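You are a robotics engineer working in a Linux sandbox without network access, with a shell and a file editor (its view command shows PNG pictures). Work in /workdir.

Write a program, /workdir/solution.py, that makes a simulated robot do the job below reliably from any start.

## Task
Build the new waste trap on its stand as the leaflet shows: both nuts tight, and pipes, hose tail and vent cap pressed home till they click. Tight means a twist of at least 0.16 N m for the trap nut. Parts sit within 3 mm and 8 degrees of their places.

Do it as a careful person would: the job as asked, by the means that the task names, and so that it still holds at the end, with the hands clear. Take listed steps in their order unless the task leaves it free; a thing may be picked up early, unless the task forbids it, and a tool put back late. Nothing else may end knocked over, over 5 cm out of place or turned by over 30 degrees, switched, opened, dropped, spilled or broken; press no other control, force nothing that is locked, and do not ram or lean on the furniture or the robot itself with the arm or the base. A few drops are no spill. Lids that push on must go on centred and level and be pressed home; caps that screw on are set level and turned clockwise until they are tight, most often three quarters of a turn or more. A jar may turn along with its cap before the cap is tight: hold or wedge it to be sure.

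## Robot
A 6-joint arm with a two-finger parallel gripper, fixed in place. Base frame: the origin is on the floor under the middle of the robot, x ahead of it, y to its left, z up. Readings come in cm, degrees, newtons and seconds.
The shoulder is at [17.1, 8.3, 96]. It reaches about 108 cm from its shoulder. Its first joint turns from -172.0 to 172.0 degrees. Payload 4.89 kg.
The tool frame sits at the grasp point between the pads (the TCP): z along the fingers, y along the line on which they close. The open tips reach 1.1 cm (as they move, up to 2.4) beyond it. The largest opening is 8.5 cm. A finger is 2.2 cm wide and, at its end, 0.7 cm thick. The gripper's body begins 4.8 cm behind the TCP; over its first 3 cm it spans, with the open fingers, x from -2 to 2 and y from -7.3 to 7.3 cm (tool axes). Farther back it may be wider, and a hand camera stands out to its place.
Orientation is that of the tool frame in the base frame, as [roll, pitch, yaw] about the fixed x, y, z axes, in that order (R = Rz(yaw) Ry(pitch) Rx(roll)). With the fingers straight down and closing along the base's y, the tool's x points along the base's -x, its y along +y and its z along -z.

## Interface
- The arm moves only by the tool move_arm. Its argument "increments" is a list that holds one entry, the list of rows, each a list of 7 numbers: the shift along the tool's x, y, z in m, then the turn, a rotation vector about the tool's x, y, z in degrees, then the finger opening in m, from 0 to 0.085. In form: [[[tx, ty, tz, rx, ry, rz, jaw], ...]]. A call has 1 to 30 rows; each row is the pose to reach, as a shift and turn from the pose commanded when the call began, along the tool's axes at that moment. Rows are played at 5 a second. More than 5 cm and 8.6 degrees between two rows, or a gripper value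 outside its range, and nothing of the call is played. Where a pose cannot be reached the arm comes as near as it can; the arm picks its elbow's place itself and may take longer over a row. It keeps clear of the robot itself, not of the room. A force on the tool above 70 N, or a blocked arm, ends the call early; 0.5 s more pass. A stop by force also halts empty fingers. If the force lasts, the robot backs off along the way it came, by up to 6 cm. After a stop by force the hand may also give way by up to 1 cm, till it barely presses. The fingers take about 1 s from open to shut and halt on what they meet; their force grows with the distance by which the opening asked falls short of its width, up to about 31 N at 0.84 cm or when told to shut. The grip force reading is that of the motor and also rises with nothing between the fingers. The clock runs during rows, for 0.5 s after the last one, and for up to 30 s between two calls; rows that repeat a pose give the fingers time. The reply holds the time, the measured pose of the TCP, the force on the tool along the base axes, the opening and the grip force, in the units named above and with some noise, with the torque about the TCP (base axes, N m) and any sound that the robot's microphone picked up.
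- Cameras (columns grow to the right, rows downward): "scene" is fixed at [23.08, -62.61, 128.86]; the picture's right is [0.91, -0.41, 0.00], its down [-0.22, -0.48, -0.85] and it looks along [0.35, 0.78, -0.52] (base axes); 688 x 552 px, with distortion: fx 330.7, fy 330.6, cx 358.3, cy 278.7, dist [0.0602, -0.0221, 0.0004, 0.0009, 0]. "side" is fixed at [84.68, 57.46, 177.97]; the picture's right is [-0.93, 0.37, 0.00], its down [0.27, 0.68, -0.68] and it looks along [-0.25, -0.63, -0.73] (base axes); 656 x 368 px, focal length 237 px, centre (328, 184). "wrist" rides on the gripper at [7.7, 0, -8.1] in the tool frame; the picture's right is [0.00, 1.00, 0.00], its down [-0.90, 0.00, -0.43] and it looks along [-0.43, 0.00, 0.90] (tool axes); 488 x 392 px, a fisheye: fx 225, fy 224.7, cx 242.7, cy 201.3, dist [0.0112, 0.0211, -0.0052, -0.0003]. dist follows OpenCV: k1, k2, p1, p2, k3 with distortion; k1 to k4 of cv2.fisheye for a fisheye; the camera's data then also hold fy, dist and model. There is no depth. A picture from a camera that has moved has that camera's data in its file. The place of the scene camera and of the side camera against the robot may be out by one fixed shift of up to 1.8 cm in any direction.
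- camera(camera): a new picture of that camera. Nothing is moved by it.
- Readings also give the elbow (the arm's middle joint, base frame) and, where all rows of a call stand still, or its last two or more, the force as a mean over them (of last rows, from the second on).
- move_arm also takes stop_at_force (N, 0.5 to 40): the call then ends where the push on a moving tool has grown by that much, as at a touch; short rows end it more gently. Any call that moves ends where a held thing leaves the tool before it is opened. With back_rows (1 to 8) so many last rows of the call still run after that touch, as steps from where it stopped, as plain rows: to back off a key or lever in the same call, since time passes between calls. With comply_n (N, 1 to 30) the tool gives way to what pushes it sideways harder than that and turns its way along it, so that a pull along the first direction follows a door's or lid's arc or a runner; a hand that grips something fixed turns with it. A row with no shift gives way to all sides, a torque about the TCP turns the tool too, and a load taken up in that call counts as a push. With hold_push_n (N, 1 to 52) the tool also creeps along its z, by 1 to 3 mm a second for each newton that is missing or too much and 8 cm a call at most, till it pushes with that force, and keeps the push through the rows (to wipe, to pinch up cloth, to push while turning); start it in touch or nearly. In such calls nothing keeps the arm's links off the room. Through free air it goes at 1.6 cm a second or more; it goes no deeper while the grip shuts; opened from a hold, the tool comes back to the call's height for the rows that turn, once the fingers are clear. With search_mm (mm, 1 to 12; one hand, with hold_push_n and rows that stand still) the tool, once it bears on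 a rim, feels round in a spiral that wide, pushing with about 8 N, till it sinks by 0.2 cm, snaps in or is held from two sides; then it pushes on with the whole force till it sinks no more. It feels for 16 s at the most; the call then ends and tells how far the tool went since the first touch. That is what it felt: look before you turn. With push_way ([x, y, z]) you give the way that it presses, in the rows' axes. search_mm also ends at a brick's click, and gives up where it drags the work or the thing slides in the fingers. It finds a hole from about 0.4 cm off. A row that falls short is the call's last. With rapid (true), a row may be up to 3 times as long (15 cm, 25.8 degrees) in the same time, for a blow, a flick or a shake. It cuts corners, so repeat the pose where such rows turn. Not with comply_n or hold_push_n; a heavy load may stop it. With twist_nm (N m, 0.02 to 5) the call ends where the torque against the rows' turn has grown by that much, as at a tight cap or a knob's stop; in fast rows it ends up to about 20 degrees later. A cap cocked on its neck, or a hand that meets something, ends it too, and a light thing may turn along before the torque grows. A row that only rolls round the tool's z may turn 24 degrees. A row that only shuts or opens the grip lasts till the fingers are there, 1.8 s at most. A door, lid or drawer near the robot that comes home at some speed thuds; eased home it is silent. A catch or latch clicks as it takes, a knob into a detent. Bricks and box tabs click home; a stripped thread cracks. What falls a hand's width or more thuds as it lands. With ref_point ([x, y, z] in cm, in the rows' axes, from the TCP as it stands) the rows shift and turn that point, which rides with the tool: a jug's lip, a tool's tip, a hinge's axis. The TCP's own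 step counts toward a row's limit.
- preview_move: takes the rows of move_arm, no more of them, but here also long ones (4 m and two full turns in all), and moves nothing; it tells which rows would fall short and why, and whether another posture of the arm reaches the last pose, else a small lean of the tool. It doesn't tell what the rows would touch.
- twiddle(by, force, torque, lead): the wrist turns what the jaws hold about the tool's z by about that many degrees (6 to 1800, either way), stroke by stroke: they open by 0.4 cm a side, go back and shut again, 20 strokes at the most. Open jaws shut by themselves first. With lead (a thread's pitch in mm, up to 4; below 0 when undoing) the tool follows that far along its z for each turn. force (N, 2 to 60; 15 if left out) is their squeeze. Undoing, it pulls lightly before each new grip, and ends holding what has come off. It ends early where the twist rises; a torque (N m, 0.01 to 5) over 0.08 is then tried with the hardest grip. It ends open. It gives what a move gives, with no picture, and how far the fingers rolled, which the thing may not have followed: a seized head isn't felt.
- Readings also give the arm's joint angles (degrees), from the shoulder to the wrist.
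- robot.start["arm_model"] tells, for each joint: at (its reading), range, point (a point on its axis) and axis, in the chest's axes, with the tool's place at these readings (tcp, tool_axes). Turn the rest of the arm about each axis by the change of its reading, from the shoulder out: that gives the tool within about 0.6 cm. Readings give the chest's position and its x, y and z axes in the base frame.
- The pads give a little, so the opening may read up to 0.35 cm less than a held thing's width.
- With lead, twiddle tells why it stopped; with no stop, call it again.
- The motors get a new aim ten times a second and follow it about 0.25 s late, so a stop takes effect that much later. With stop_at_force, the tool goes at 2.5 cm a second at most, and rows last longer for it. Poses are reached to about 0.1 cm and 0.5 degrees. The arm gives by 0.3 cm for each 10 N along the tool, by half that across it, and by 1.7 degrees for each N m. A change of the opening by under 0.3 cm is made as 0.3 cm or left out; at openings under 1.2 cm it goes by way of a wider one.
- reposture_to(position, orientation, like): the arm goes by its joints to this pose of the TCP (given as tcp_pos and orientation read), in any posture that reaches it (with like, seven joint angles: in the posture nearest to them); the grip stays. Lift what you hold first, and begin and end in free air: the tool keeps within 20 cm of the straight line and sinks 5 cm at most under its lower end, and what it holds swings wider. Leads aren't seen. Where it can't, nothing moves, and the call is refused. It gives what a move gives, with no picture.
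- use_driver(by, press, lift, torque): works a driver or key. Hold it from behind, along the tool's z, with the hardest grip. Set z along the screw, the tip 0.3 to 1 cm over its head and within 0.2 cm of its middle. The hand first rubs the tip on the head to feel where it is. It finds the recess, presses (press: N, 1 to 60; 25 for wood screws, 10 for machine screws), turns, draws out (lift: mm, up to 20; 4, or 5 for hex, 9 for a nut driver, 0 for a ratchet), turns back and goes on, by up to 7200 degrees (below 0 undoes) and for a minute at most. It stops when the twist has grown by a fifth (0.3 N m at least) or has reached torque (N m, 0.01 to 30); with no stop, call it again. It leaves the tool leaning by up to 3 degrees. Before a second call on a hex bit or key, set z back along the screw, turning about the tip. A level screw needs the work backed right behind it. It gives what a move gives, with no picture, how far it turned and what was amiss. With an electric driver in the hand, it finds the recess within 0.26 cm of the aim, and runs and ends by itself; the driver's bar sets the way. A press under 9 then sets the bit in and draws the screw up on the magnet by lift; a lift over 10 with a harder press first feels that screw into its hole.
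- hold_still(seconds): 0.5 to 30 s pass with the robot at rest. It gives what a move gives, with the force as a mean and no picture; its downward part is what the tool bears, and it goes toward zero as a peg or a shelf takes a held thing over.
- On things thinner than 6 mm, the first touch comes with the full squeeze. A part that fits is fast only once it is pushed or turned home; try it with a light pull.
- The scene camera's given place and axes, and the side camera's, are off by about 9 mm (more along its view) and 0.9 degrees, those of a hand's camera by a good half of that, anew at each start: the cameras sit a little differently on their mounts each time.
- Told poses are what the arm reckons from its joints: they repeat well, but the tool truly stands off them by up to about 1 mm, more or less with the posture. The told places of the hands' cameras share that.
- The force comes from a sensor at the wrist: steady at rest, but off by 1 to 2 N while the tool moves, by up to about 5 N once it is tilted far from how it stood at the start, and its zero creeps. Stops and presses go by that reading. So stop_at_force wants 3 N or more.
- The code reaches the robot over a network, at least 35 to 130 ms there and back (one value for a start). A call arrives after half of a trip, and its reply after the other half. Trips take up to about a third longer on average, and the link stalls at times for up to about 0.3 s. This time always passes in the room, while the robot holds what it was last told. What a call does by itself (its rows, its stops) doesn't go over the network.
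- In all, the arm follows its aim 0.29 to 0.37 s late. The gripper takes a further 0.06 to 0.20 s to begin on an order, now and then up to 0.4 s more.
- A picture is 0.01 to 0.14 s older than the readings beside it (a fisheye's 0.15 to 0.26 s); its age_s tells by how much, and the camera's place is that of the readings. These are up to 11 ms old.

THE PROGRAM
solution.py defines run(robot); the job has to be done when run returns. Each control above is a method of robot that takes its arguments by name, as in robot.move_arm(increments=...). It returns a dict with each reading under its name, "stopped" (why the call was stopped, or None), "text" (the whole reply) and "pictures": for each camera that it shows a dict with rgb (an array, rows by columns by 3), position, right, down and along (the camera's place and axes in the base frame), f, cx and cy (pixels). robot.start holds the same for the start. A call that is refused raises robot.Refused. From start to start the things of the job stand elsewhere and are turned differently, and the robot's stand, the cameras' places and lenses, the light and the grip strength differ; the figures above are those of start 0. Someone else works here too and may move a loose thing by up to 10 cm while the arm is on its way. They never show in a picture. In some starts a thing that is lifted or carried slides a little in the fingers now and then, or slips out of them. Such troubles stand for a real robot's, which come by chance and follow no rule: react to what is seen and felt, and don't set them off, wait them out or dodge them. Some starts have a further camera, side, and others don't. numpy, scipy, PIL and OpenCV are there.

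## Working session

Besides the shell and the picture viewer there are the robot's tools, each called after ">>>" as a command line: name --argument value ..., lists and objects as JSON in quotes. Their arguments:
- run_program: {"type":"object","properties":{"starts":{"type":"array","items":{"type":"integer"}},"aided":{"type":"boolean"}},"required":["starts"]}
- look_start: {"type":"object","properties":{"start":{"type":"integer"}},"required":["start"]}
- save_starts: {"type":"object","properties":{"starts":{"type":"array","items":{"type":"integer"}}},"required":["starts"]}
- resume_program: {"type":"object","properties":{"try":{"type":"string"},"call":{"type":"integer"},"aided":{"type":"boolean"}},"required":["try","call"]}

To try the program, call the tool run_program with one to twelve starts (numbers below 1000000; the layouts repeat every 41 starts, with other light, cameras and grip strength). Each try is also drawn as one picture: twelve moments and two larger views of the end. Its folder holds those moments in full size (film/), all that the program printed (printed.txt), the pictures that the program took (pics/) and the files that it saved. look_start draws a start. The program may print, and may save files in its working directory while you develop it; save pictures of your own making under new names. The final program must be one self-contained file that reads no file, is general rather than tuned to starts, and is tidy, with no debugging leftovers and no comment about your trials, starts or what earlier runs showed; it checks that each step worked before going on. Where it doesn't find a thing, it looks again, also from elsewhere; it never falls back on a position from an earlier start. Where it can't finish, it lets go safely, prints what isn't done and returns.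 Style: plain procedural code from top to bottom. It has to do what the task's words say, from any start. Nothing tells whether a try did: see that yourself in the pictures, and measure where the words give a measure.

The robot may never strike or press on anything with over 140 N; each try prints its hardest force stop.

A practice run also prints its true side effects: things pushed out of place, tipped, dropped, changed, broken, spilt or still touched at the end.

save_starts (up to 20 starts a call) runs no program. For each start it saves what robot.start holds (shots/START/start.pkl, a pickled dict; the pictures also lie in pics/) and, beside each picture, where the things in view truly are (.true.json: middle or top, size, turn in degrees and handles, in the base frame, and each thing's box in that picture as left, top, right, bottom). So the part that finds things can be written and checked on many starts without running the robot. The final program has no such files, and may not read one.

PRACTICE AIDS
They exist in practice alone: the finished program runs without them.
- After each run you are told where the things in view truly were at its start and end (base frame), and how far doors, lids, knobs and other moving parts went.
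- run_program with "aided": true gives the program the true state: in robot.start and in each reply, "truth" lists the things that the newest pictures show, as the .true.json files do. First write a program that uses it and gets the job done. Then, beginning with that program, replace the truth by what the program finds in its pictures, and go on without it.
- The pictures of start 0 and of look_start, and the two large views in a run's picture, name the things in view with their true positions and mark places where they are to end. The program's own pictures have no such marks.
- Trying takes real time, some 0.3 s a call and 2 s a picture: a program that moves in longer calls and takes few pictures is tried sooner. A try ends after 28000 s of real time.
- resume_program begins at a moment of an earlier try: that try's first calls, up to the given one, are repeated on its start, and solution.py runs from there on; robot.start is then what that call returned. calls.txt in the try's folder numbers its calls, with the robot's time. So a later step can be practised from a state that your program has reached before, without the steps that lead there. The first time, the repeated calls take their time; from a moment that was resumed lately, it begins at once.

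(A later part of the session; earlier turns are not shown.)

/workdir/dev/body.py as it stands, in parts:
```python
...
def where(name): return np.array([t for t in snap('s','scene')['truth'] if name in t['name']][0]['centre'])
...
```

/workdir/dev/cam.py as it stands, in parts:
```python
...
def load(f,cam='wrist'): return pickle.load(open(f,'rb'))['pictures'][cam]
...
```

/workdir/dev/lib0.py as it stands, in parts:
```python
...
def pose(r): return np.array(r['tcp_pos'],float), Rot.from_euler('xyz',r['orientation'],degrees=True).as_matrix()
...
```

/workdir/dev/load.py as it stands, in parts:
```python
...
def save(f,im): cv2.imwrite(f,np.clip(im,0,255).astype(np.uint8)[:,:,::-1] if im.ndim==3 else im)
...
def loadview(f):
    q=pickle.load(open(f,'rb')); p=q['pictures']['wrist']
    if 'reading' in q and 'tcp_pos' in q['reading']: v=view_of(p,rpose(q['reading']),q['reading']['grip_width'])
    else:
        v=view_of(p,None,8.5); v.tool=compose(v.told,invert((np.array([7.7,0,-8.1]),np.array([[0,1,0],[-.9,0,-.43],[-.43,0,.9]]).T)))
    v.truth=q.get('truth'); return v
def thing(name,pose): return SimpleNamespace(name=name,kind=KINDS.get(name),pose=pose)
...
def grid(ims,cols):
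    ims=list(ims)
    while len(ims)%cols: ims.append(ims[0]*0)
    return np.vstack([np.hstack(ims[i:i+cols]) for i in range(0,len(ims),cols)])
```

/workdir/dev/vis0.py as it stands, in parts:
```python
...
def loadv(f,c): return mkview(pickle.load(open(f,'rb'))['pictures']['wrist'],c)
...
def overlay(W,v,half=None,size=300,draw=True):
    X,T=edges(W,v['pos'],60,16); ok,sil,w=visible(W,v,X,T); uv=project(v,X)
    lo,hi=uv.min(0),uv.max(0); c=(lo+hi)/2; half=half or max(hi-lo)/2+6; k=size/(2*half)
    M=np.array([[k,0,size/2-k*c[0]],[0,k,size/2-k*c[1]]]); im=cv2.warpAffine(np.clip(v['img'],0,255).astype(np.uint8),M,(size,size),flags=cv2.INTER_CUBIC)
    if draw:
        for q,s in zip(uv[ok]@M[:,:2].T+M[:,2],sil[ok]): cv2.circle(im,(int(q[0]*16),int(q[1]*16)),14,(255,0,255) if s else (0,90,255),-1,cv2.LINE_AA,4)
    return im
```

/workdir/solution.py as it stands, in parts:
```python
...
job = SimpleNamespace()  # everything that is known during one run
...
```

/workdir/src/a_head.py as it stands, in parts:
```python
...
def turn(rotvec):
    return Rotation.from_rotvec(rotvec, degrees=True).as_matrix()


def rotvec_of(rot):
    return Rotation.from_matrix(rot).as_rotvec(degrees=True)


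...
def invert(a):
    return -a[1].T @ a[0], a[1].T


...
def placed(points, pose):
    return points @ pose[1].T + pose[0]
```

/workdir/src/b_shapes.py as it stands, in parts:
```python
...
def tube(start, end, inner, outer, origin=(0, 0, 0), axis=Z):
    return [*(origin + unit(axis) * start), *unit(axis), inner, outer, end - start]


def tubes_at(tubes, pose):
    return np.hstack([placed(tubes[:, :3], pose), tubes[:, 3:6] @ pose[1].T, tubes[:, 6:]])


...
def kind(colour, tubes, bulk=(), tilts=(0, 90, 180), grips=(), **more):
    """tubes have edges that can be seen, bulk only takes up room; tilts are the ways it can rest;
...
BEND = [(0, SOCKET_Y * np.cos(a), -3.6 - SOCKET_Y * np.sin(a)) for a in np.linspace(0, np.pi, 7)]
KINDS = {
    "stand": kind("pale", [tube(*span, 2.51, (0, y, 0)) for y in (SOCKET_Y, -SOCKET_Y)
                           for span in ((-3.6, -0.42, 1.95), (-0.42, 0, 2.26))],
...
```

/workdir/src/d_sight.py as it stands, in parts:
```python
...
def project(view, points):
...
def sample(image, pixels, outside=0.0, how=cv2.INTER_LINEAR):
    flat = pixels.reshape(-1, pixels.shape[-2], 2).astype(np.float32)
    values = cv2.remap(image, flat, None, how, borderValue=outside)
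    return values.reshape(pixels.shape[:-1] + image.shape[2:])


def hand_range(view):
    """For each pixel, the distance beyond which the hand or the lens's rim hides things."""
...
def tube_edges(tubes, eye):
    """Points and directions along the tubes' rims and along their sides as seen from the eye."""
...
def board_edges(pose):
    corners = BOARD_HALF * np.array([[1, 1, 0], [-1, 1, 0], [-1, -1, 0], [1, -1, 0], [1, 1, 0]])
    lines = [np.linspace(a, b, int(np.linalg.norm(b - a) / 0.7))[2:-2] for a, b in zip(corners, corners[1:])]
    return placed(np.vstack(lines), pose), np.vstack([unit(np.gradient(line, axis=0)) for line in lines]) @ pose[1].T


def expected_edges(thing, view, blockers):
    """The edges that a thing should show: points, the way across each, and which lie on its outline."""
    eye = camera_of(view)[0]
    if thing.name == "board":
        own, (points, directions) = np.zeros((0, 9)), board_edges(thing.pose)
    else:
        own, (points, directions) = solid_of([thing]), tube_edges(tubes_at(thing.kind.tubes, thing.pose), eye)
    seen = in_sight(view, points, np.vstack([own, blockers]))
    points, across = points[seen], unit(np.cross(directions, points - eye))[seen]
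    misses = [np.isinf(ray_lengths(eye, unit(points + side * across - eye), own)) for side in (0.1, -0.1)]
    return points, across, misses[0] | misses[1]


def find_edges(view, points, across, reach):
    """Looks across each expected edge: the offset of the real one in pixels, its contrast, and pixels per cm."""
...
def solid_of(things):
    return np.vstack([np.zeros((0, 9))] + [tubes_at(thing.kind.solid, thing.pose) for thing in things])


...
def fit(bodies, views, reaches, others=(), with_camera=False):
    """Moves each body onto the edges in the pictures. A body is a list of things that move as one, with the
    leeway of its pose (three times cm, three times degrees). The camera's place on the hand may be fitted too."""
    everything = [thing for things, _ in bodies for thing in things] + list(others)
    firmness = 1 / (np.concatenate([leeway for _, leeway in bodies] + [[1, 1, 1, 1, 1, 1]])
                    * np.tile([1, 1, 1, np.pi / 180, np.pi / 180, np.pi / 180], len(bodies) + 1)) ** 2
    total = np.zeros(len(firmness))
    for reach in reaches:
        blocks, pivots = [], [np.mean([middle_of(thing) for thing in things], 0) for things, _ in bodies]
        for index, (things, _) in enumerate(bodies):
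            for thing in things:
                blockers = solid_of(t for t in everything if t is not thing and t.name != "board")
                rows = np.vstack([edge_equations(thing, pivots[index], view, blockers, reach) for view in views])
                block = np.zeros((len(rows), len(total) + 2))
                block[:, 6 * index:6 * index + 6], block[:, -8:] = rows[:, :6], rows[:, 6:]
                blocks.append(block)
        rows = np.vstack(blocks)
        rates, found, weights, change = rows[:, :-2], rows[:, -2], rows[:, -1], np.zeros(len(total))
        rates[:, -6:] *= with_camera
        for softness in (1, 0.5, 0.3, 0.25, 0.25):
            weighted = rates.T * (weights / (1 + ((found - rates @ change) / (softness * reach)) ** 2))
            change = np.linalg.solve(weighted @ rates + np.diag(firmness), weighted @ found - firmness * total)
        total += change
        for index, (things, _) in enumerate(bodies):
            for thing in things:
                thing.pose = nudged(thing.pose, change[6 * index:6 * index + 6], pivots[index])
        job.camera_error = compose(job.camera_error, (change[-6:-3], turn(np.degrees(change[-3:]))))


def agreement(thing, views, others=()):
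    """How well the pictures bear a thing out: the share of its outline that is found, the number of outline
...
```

View /tmp/m.png

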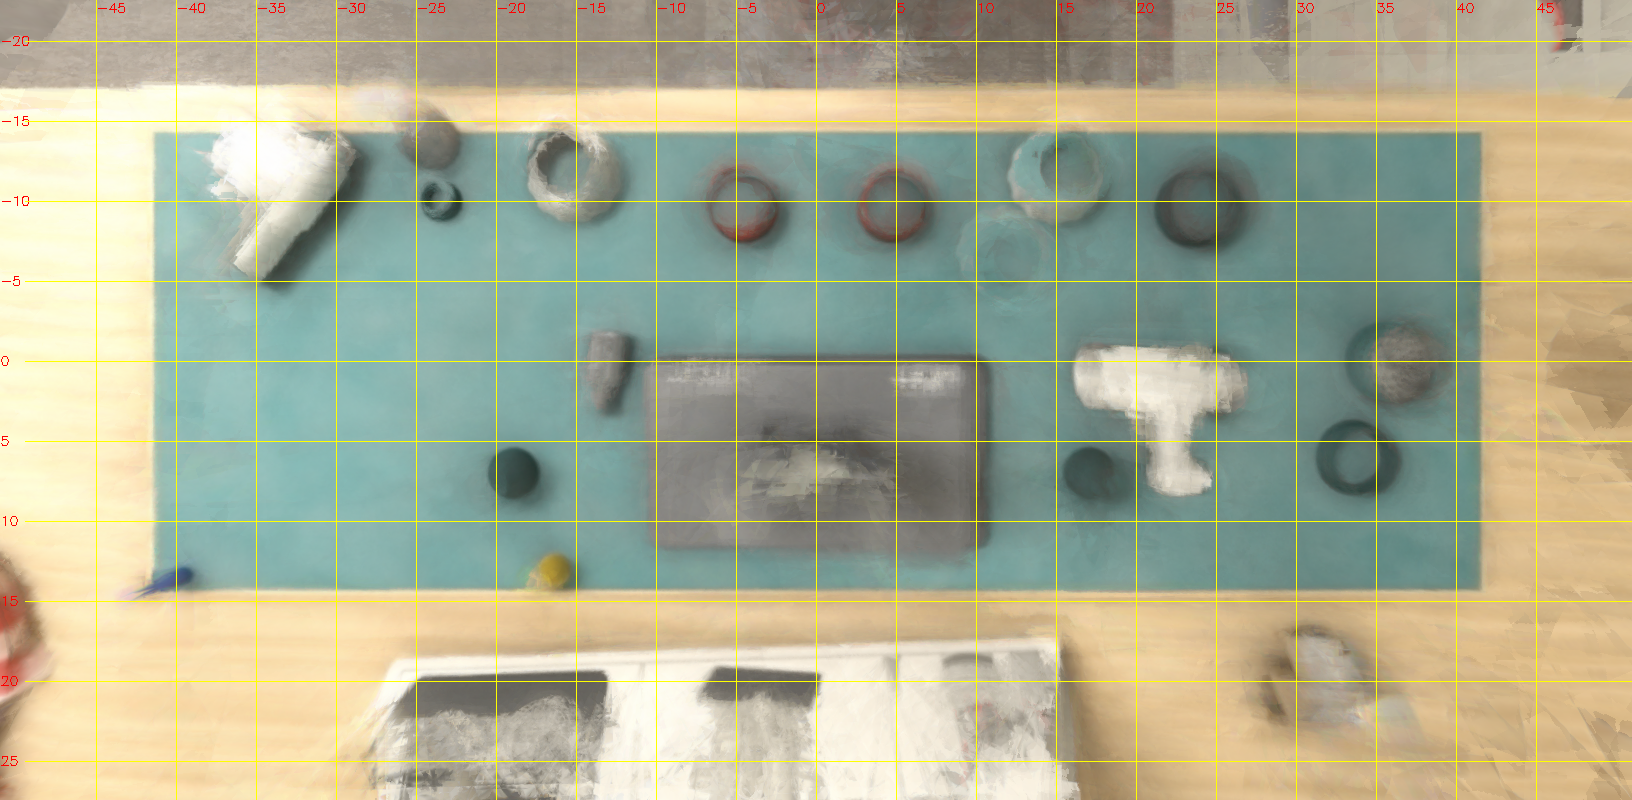

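```bash
cd /workdir && cat > /tmp/t.py <<'E'
exec(open('/workdir/dev/load.py').read())
c=np.load('runs/007_start0/calib2.npy'); job.camera_error=(c[:3],turn(np.degrees(c[3:])))
vs=[loadview(f) for f in sorted(glob.glob('runs/007_start0/*_?.pkl')) if not f.split('/')[-1].startswith(('g_','gw_'))]
b=thing('board',(np.array([67.6,1.02,75.1]),np.eye(3)))
for hx,hy in ((14.3,41.5),):
    BOARD_HALF=np.array([hx,hy,0]); fit([([b],[2,2,2,.01,.01,2])],vs,(4,3,2,1.5)); print(b.pose[0],rotvec_of(b.pose[1]))
    E=[]
    for v in vs:
        P,a,o=expected_edges(b,v,np.zeros((0,9)))
        if len(P):
            f,c,s=find_edges(v,P,a,2); L=placed(P,invert(b.pose)); side=abs(L[:,0])>hx-.01; out=np.where(side[:,None],np.sign(L[:,:1])*X,np.sign(L[:,1:2])*Y); k=(a*out).sum(1)
            E+=list(zip(side,(f/s/k)[:],c,abs(k)))
    E=np.array(E); print([np.median(E[(E[:,0]==s)&(E[:,2]>20)&(E[:,3]>.6),1]) for s in (1,0)])
sys.path.insert(0,'dev'); import vis0
c=np.load('runs/007_start0/calib2.npy'); fs=[f for f in sorted(glob.glob('runs/007_start0/*_?.pkl')) if not f.split('/')[-1].startswith(('g_','gw_'))]+['runs/016_start0/%s.pkl'%n for n in 'tail0 tail1 cap2 gasket4 strainer2 strainer4 bowl0 bowl1'.split()]
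V=[vis0.loadv(f,c) for f in fs]; rows=[]
for n,x,y,h,ri,ro,last in (('post-',7,-19,3.4,0,1.55,0),('post+',7,17,3.4,0,1.55,0),('ring',6,33.8,1,1.7,2.6,0),('small',-10,-23.5,1,.7,1.25,0),('ped',-9.5,4.6,1,0,2.2,1),('pedg',-9.5,23.5,1,0,2.6,1)):
    p=np.array([67.6+x,1.02+y,75.1]); vv=[v for v in (V[-8:] if last else V) if (lambda q:20<q[1]<230 and abs(q[0]-243)<170)(vis0.project(v,p))]; vv=sorted(vv,key=lambda v:np.linalg.norm(v['pos']-p))[:8]
    bld=lambda d:np.array([vis0.tube(0,d['h'],d['ri'],d['ro'],(d['x'],d['y'],75.1))]); d=dict(x=p[0],y=p[1],h=h,ri=ri,ro=ro)
    d,e=vis0.fit(bld,d,['x','y','h','ro']+['ri']*(ri>0),vv,prior=.5); print(n,round(d['x']-67.6,2),round(d['y']-1.02,2),{k:round(d[k],2) for k in('h','ri','ro')},round(e,2))
    rows+=[vis0.overlay(bld(d),v,size=200) for v in (vv*3)[:3]]
save('/tmp/m.png',grid(rows,9))
E
python /tmp/t.py 2>&1 | tail -12
```

```text
Traceback (most recent call last):
  File "/tmp/t.py", line 6, in <module>
    BOARD_HALF=np.array([hx,hy,0]); fit([([b],[2,2,2,.01,.01,2])],vs,(4,3,2,1.5)); print(b.pose[0],rotvec_of(b.pose[1]))
                                    ~~~^^^^^^^^^^^^^^^^^^^^^^^^^^^^^^^^^^^^^^^^^^
  File "/workdir/src/d_sight.py", line 152, in fit
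    blocks, pivots = [], [np.mean([middle_of(thing) for thing in things], 0) for things, _ in bodies]
                                   ~~~~~~~~~^^^^^^^
  File "/workdir/src/d_sight.py", line 122, in middle_of
    return placed(thing.kind.middle, thing.pose)
                  ^^^^^^^^^^^^^^^^^
AttributeError: 'NoneType' object has no attribute 'middle'
```

View /tmp/m.png

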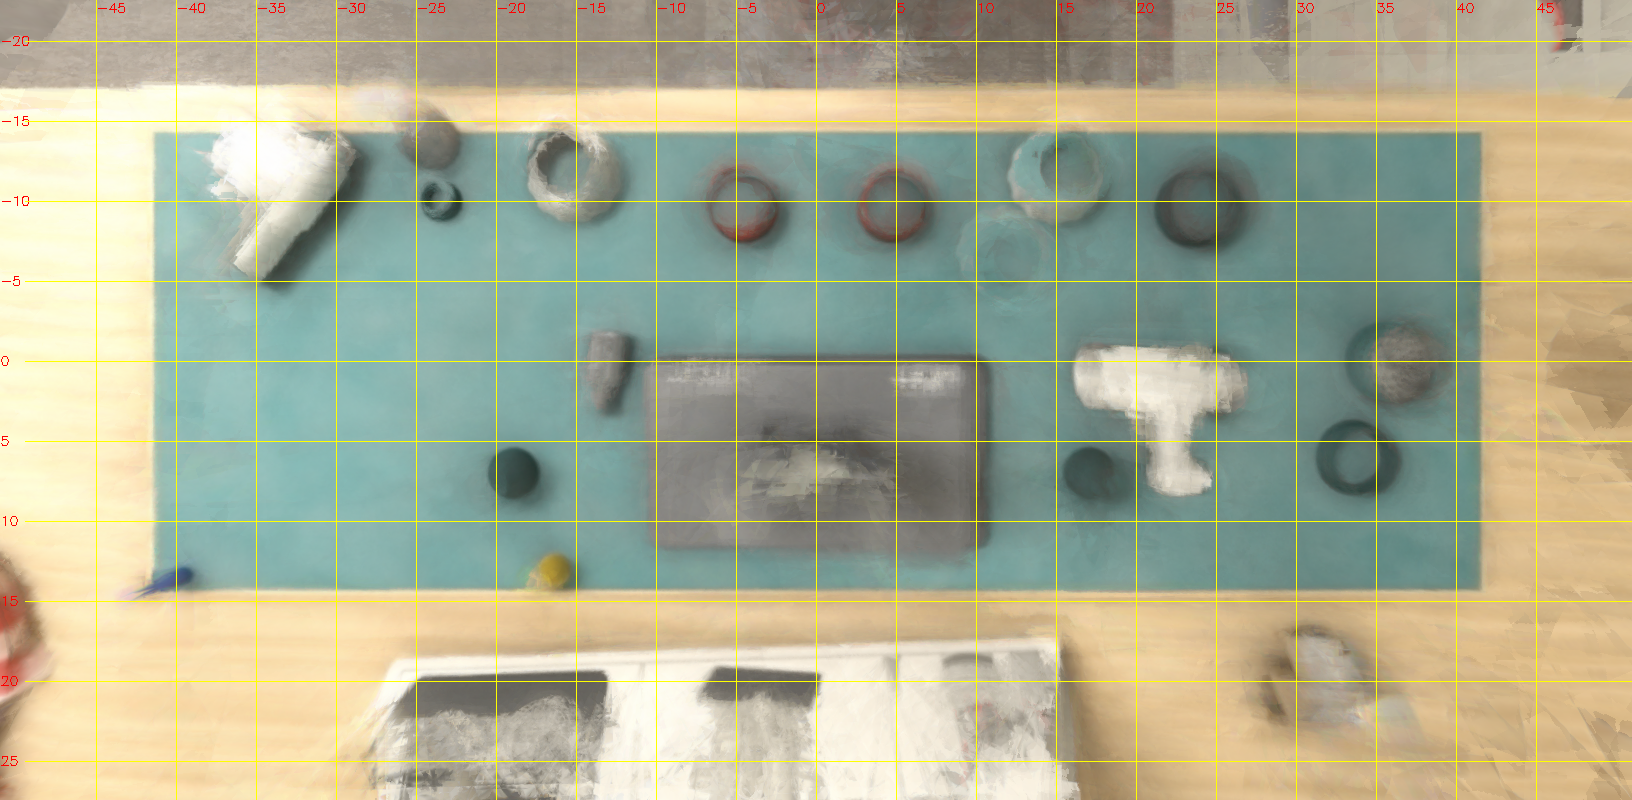

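```bash
cd /workdir && python - <<'E'
s=open('src/b_shapes.py').read()
s=s.replace('''KINDS = {
''','''BOARD_HALF, BOARD_THICKNESS = np.array([14.3, 41.5, 0]), 1.1
KINDS = {
    "board": kind("teal", [tube(0, 3.4, 0, 1.55, (7, -19, 0)), tube(0, 3.4, 0, 1.55, (7, 17, 0)),
                           tube(0, 1, 1.7, 2.6, (6, 33.8, 0)), tube(0, 1, 0.7, 1.25, (-10, -23.5, 0)),
                           tube(0, 1, 0, 2.2, (-9.5, 4.6, 0)), tube(0, 1, 0, 2.2, (-9.5, -4.6, 0)),
                           tube(0, 1, 0, 2.6, (-9.5, 23.5, 0))]),
''')
open('src/b_shapes.py','w').write(s)
s=open('src/d_sight.py').read()
s=s.replace('''    if thing.name == "board":
        own, (points, directions) = np.zeros((0, 9)), board_edges(thing.pose)
    else:
        own, (points, directions) = solid_of([thing]), tube_edges(tubes_at(thing.kind.tubes, thing.pose), eye)
''','''    own = solid_of([thing])
    points, directions = (board_edges(thing.pose) if thing.name == "board" else
                          tube_edges(tubes_at(thing.kind.tubes, thing.pose), eye))
''').replace(' if t is not thing and t.name != "board")',' if t is not thing)')
open('src/d_sight.py','w').write(s)
E
python /tmp/t.py 2>&1 | tail -12
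```

```text
[67.52  1.06 75.07] [ 0.02 -0.01 -0.01]
[np.float64(0.03259957744492806), np.float64(0.01402457584844475)]
post- 6.97 -18.96 {'h': np.float64(3.11), 'ri': 0, 'ro': np.float64(1.59)} 0.23
post+ 6.97 17.02 {'h': np.float64(3.08), 'ri': 0, 'ro': np.float64(1.59)} 0.29
ring 6.24 33.81 {'h': np.float64(0.31), 'ri': np.float64(1.84), 'ro': np.float64(2.49)} 0.7
small -10.03 -23.49 {'h': np.float64(0.75), 'ri': np.float64(0.72), 'ro': np.float64(1.28)} 0.38
ped -9.51 4.62 {'h': np.float64(0.98), 'ri': 0, 'ro': np.float64(2.08)} 0.21
pedg -9.56 23.55 {'h': np.float64(0.96), 'ri': 0, 'ro': np.float64(2.41)} 0.12
```

View /tmp/m.png

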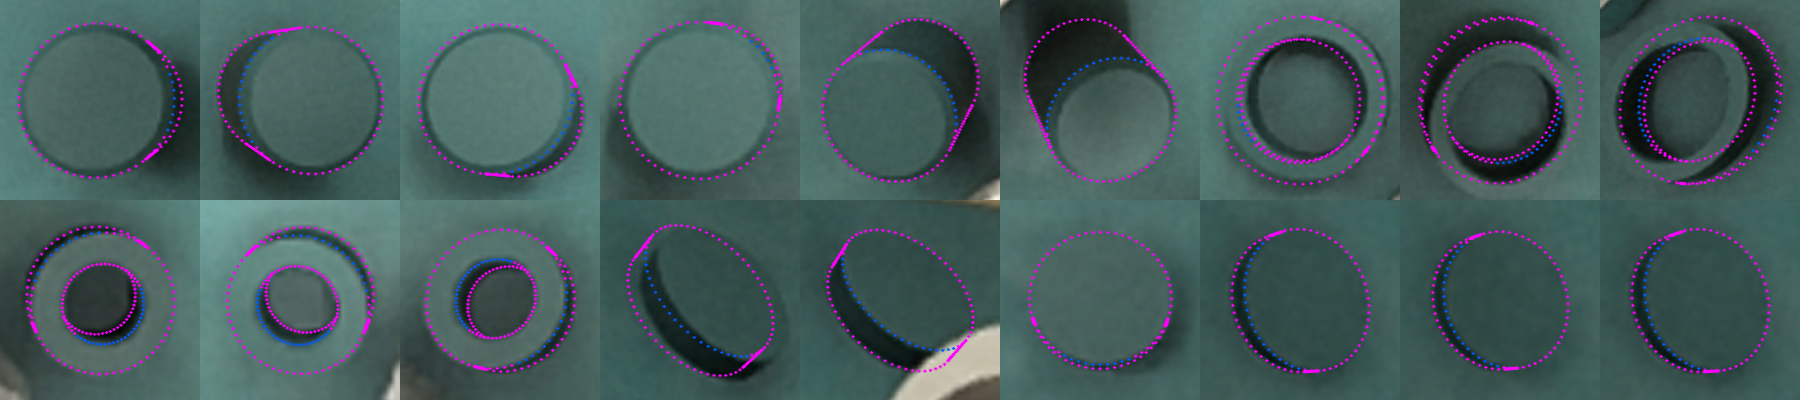

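```bash
cd /workdir && python - <<'E'
s=open('src/b_shapes.py').read()
s=s.replace("np.array([14.3, 41.5, 0]), 1.1","np.array([14.33, 41.52, 0]), 1.1").replace("0, 1.55, (7","0, 1.6, (7").replace("tube(0, 1, 1.7, 2.6, (6, 33.8, 0)), tube(0, 1, 0.7, 1.25, (-10","tube(0, 1.3, 1.8, 2.6, (6, 33.8, 0)), tube(0, 0.8, 0.7, 1.3, (-10").replace("tube(0, 1, 0, 2.2,","tube(0, 1, 0, 2.1,").replace("tube(0, 1, 0, 2.6,","tube(0, 1, 0, 2.4,")
open('src/b_shapes.py','w').write(s)
E
cat > src/e_find.py <<'E'


# ---------------------------------------------------------------- finding things by their colour and outline

def new_thing(name, pose):
    return SimpleNamespace(name=name, kind=KINDS[name], pose=pose)


def chroma(view):
    """Redness and blueness against green, and the brightness, all as logarithms."""
    logs = np.log(cv2.GaussianBlur(view.rgb, (0, 0), 0.6) + 8)
    return logs[..., 0] - logs[..., 1], logs[..., 2] - logs[..., 1], logs[..., 1]


def flat_grid(centre, half_x, half_y, cell):
    xs, ys = (np.arange(-round(half / cell), round(half / cell) + 1) * cell for half in (half_x, half_y))
    return centre + xs[:, None, None] * X + ys[None, :, None] * Y


def find_board(views):
    """The teal board as the pictures show it, to a few cm; None if they show no such rectangle."""
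    grid, teal = flat_grid(np.array([70, 0, BENCH_HEIGHT]), 45, 80, 0.5), []
    for view in views:
        red, blue, _ = chroma(view)
        clear = np.where(hand_range(view) > 100, np.where((red < -0.13) & (blue - red > 0.1), 1, -0.5), 0)
        teal.append(sample(clear.astype(np.float32), project(view, grid)))
    mask = cv2.morphologyEx((np.sum(teal, 0) > 0.2).astype(np.uint8), cv2.MORPH_OPEN, np.ones((5, 5)))
    _, labels, stats, _ = cv2.connectedComponentsWithStats(cv2.morphologyEx(mask, cv2.MORPH_CLOSE, np.ones((9, 9))))
    if len(stats) < 2:
        return None
    middle, size, angle = cv2.minAreaRect(grid[labels == 1 + stats[1:, 4].argmax()][:, :2].astype(np.float32))
    if np.abs(np.sort(size) / 2 - BOARD_HALF[:2]).max() > 4:
        return None
    yaw = (angle + 90 * (size[0] > size[1]) + 90) % 180 - 90
    return new_thing("board", (np.array([*middle, BENCH_HEIGHT]), turn(Z * yaw)))


def picture_area(view, corners):
    """The pixels inside a flat figure with these corners."""
    rim = np.linspace(corners, np.roll(corners, -1, 0), 24, axis=1).reshape(-1, 3)
    return cv2.fillPoly(np.zeros(view.rgb.shape[:2], np.uint8), [project(view, rim).round().astype(np.int32)], 1)


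def rectangle(pose, xs, ys, z=0.0):
    return placed(np.array([(xs[0], ys[0], z), (xs[1], ys[0], z), (xs[1], ys[1], z), (xs[0], ys[1], z)]), pose)


def colour_signs(view):
    """For each colour of part a picture that is 1 where it shows, -1 where it does not and 0 where one can't tell."""
    if view.signs is None:
        red, blue, light = chroma(view)
        clear = hand_range(view) > 100
        board = picture_area(view, rectangle(job.board.pose, *(BOARD_HALF[:2, None] * [-1, 1])))
        table = picture_area(view, rectangle(job.board.pose, TABLE_X, TABLE_Y, -BOARD_THICKNESS)) > 0
        on_board, near_board = (how(board, np.ones((5, 5))) > 0 for how in (cv2.erode, cv2.dilate))
        teal, wood = (np.median(np.stack([red, blue, light], -1)[area & clear], 0) if (area & clear).sum() > 2000 else usual
                      for area, usual in ((on_board, (-0.33, -0.05, 4.7)), (table & ~near_board, (0.18, -0.35, 5.2))))
        off_teal, off_wood = red - teal[0], blue - wood[1]
        off_both = 0.5 * off_teal + 0.86 * (blue - teal[1])
        bare = np.where(on_board, off_teal / 0.14, np.where(near_board, off_both / 0.1, off_wood / 0.13))
        vivid = {"red": np.minimum(red - 0.2, red + blue - 0.1) * 8, "blue": (blue - 0.25) * 8,
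                 "yellow": np.minimum(-0.32 - blue - red * 0.8, -0.42 - blue) * 8}
        pale = np.minimum((bare - 1) * 2, -np.max(list(vivid.values()), 0))
        signs = {**vivid, "pale": np.minimum(pale, 0.3 + (light - teal[2] + 0.5) * 2),
                 "dark": np.minimum(pale + 0.5, (teal[2] - light) * 4)}
        view.signs = {colour: (np.clip(sign, -1, 1) * (clear & table)).astype(np.float32) for colour, sign in signs.items()}
    return view.signs
E
sed -i 's/^BOARD_HALF, BOARD_THICKNESS = \(.*\)$/BOARD_HALF, BOARD_THICKNESS = \1\nBENCH_HEIGHT, TABLE_X, TABLE_Y = 75.0, (-17, 45), (-60, 60)/' src/b_shapes.py
cat > /tmp/t.py <<'E'
exec(open('/workdir/dev/load.py').read())
out={};ims=[]
for s in (1,2,4,7,12,13,24,26,28,31,37,40):
    vs=[loadview(f'runs/010_start{s}/v_{k}.pkl') for k in range(10)]; job.camera_error=(np.zeros(3),np.eye(3)); t=time.time()
    b=job.board=find_board(vs[:3]); tb=[t for t in vs[1].truth if 'board' in t['name']][0]['centre']
    if b is None: print(s,'none'); continue
    p0=b.pose[0].copy()
    fit([([b],[5,5,2,.05,.05,5])],vs,(20,14,10,7,5,4,3),with_camera=True)
    for v in vs: v.hand=None
    fit([([b],[5,5,2,.05,.05,5])],vs,(2,1.5,1.5),with_camera=True)
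    print(s,p0[:2]-tb[:2],b.pose[0]-[*tb[:2],75.1],rotvec_of(b.pose[1])[2].round(2),'cam',job.camera_error[0],rotvec_of(job.camera_error[1]),np.round(agreement(b,vs),2),round(time.time()-t,1))
    out[s]=(job.camera_error,b.pose)
    g=flat_grid(b.pose[0]+[8,0,1],32,62,.3); A=[]
    for c in (('pale','pale','pale'),('red','yellow','blue')):
        S=[np.array([sample(colour_signs(v)[k],project(v,g)) for v in vs]) for k in c]; A.append(np.stack([x.sum(0)/np.maximum(abs(x).sum(0),1) for x in S],-1))
    ims.append(np.where(A[1].max(-1,keepdims=True)>0,np.clip(A[1],0,1)*255,(A[0]+1)*127))
pickle.dump(out,open('/tmp/cal.pkl','wb')); save('/tmp/m.png',grid(ims,4))
E
python /tmp/t.py 2>&1 | tail -14
```

```text
1 [-0.85 -0.25] [ 0.11 -0.07 -0.13] 0.0 cam [ 0.29  0.35 -0.35] [-1.01 -0.29  0.12] [   0.83 1835.    602.02] 0.3
2 [0.65 0.25] [ 0.11  0.03 -0.14] -0.0 cam [ 0.47 -0.28 -0.32] [ 0.03 -0.72 -0.19] [   0.86 1899.    675.74] 0.3
4 [0.15 0.  ] [ 0.02  0.08 -0.16] 0.02 cam [-0.41  0.09 -1.4 ] [-0.01  0.43 -0.07] [   0.88 1851.    705.01] 0.3
7 [-0.35  1.  ] [ 0.07 -0.12 -0.11] -0.06 cam [-0.56  0.16 -0.32] [-0.81 -0.56 -0.37] [   0.85 1844.    637.56] 0.7
12 [-0.85  0.5 ] [-0.03  0.02 -0.16] 0.03 cam [-0.39  0.53 -0.22] [-0.11 -0.35  0.06] [   0.82 1820.    573.9 ] 0.3
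13 [-0.6   0.25] [-0.02  0.05 -0.19] 0.01 cam [-0.25  0.1   0.57] [-0.4  -0.05  0.11] [   0.83 1862.    606.21] 0.3
24 [0.15 0.  ] [-0.    0.05 -0.16] 0.02 cam [ 0.01 -0.06 -0.25] [0.3  0.42 0.07] [   0.84 1882.    646.94] 0.3
26 [0.4  0.75] [ 0.08  0.07 -0.11] 0.01 cam [-0.82 -0.14  0.13] [-0.04  0.29  0.22] [   0.83 1908.    631.63] 0.3
28 [ 0.4  -0.75] [-0.06 -0.03 -0.27] -0.05 cam [0.55 0.27 0.07] [ 0.17  0.34 -0.06] [   0.78 1841.    515.62] 0.3
31 [0.65 0.25] [-0.01  0.09 -0.12] 0.09 cam [ 0.07 -0.19 -0.23] [ 0.19 -0.13 -0.81] [   0.84 1885.    633.65] 0.4
37 [-0.35 -0.25] [-0.    0.07 -0.17] 0.02 cam [0.08 0.35 0.42] [-0.11  0.27  0.73] [   0.84 1833.    628.27] 0.3
40 [ 0.15 -0.75] [-0.04 -0.09 -0.16] -0.05 cam [ 0.23 -0.57 -0.37] [-0.82  0.66  0.4 ] [   0.86 1900.    689.45] 0.3
```

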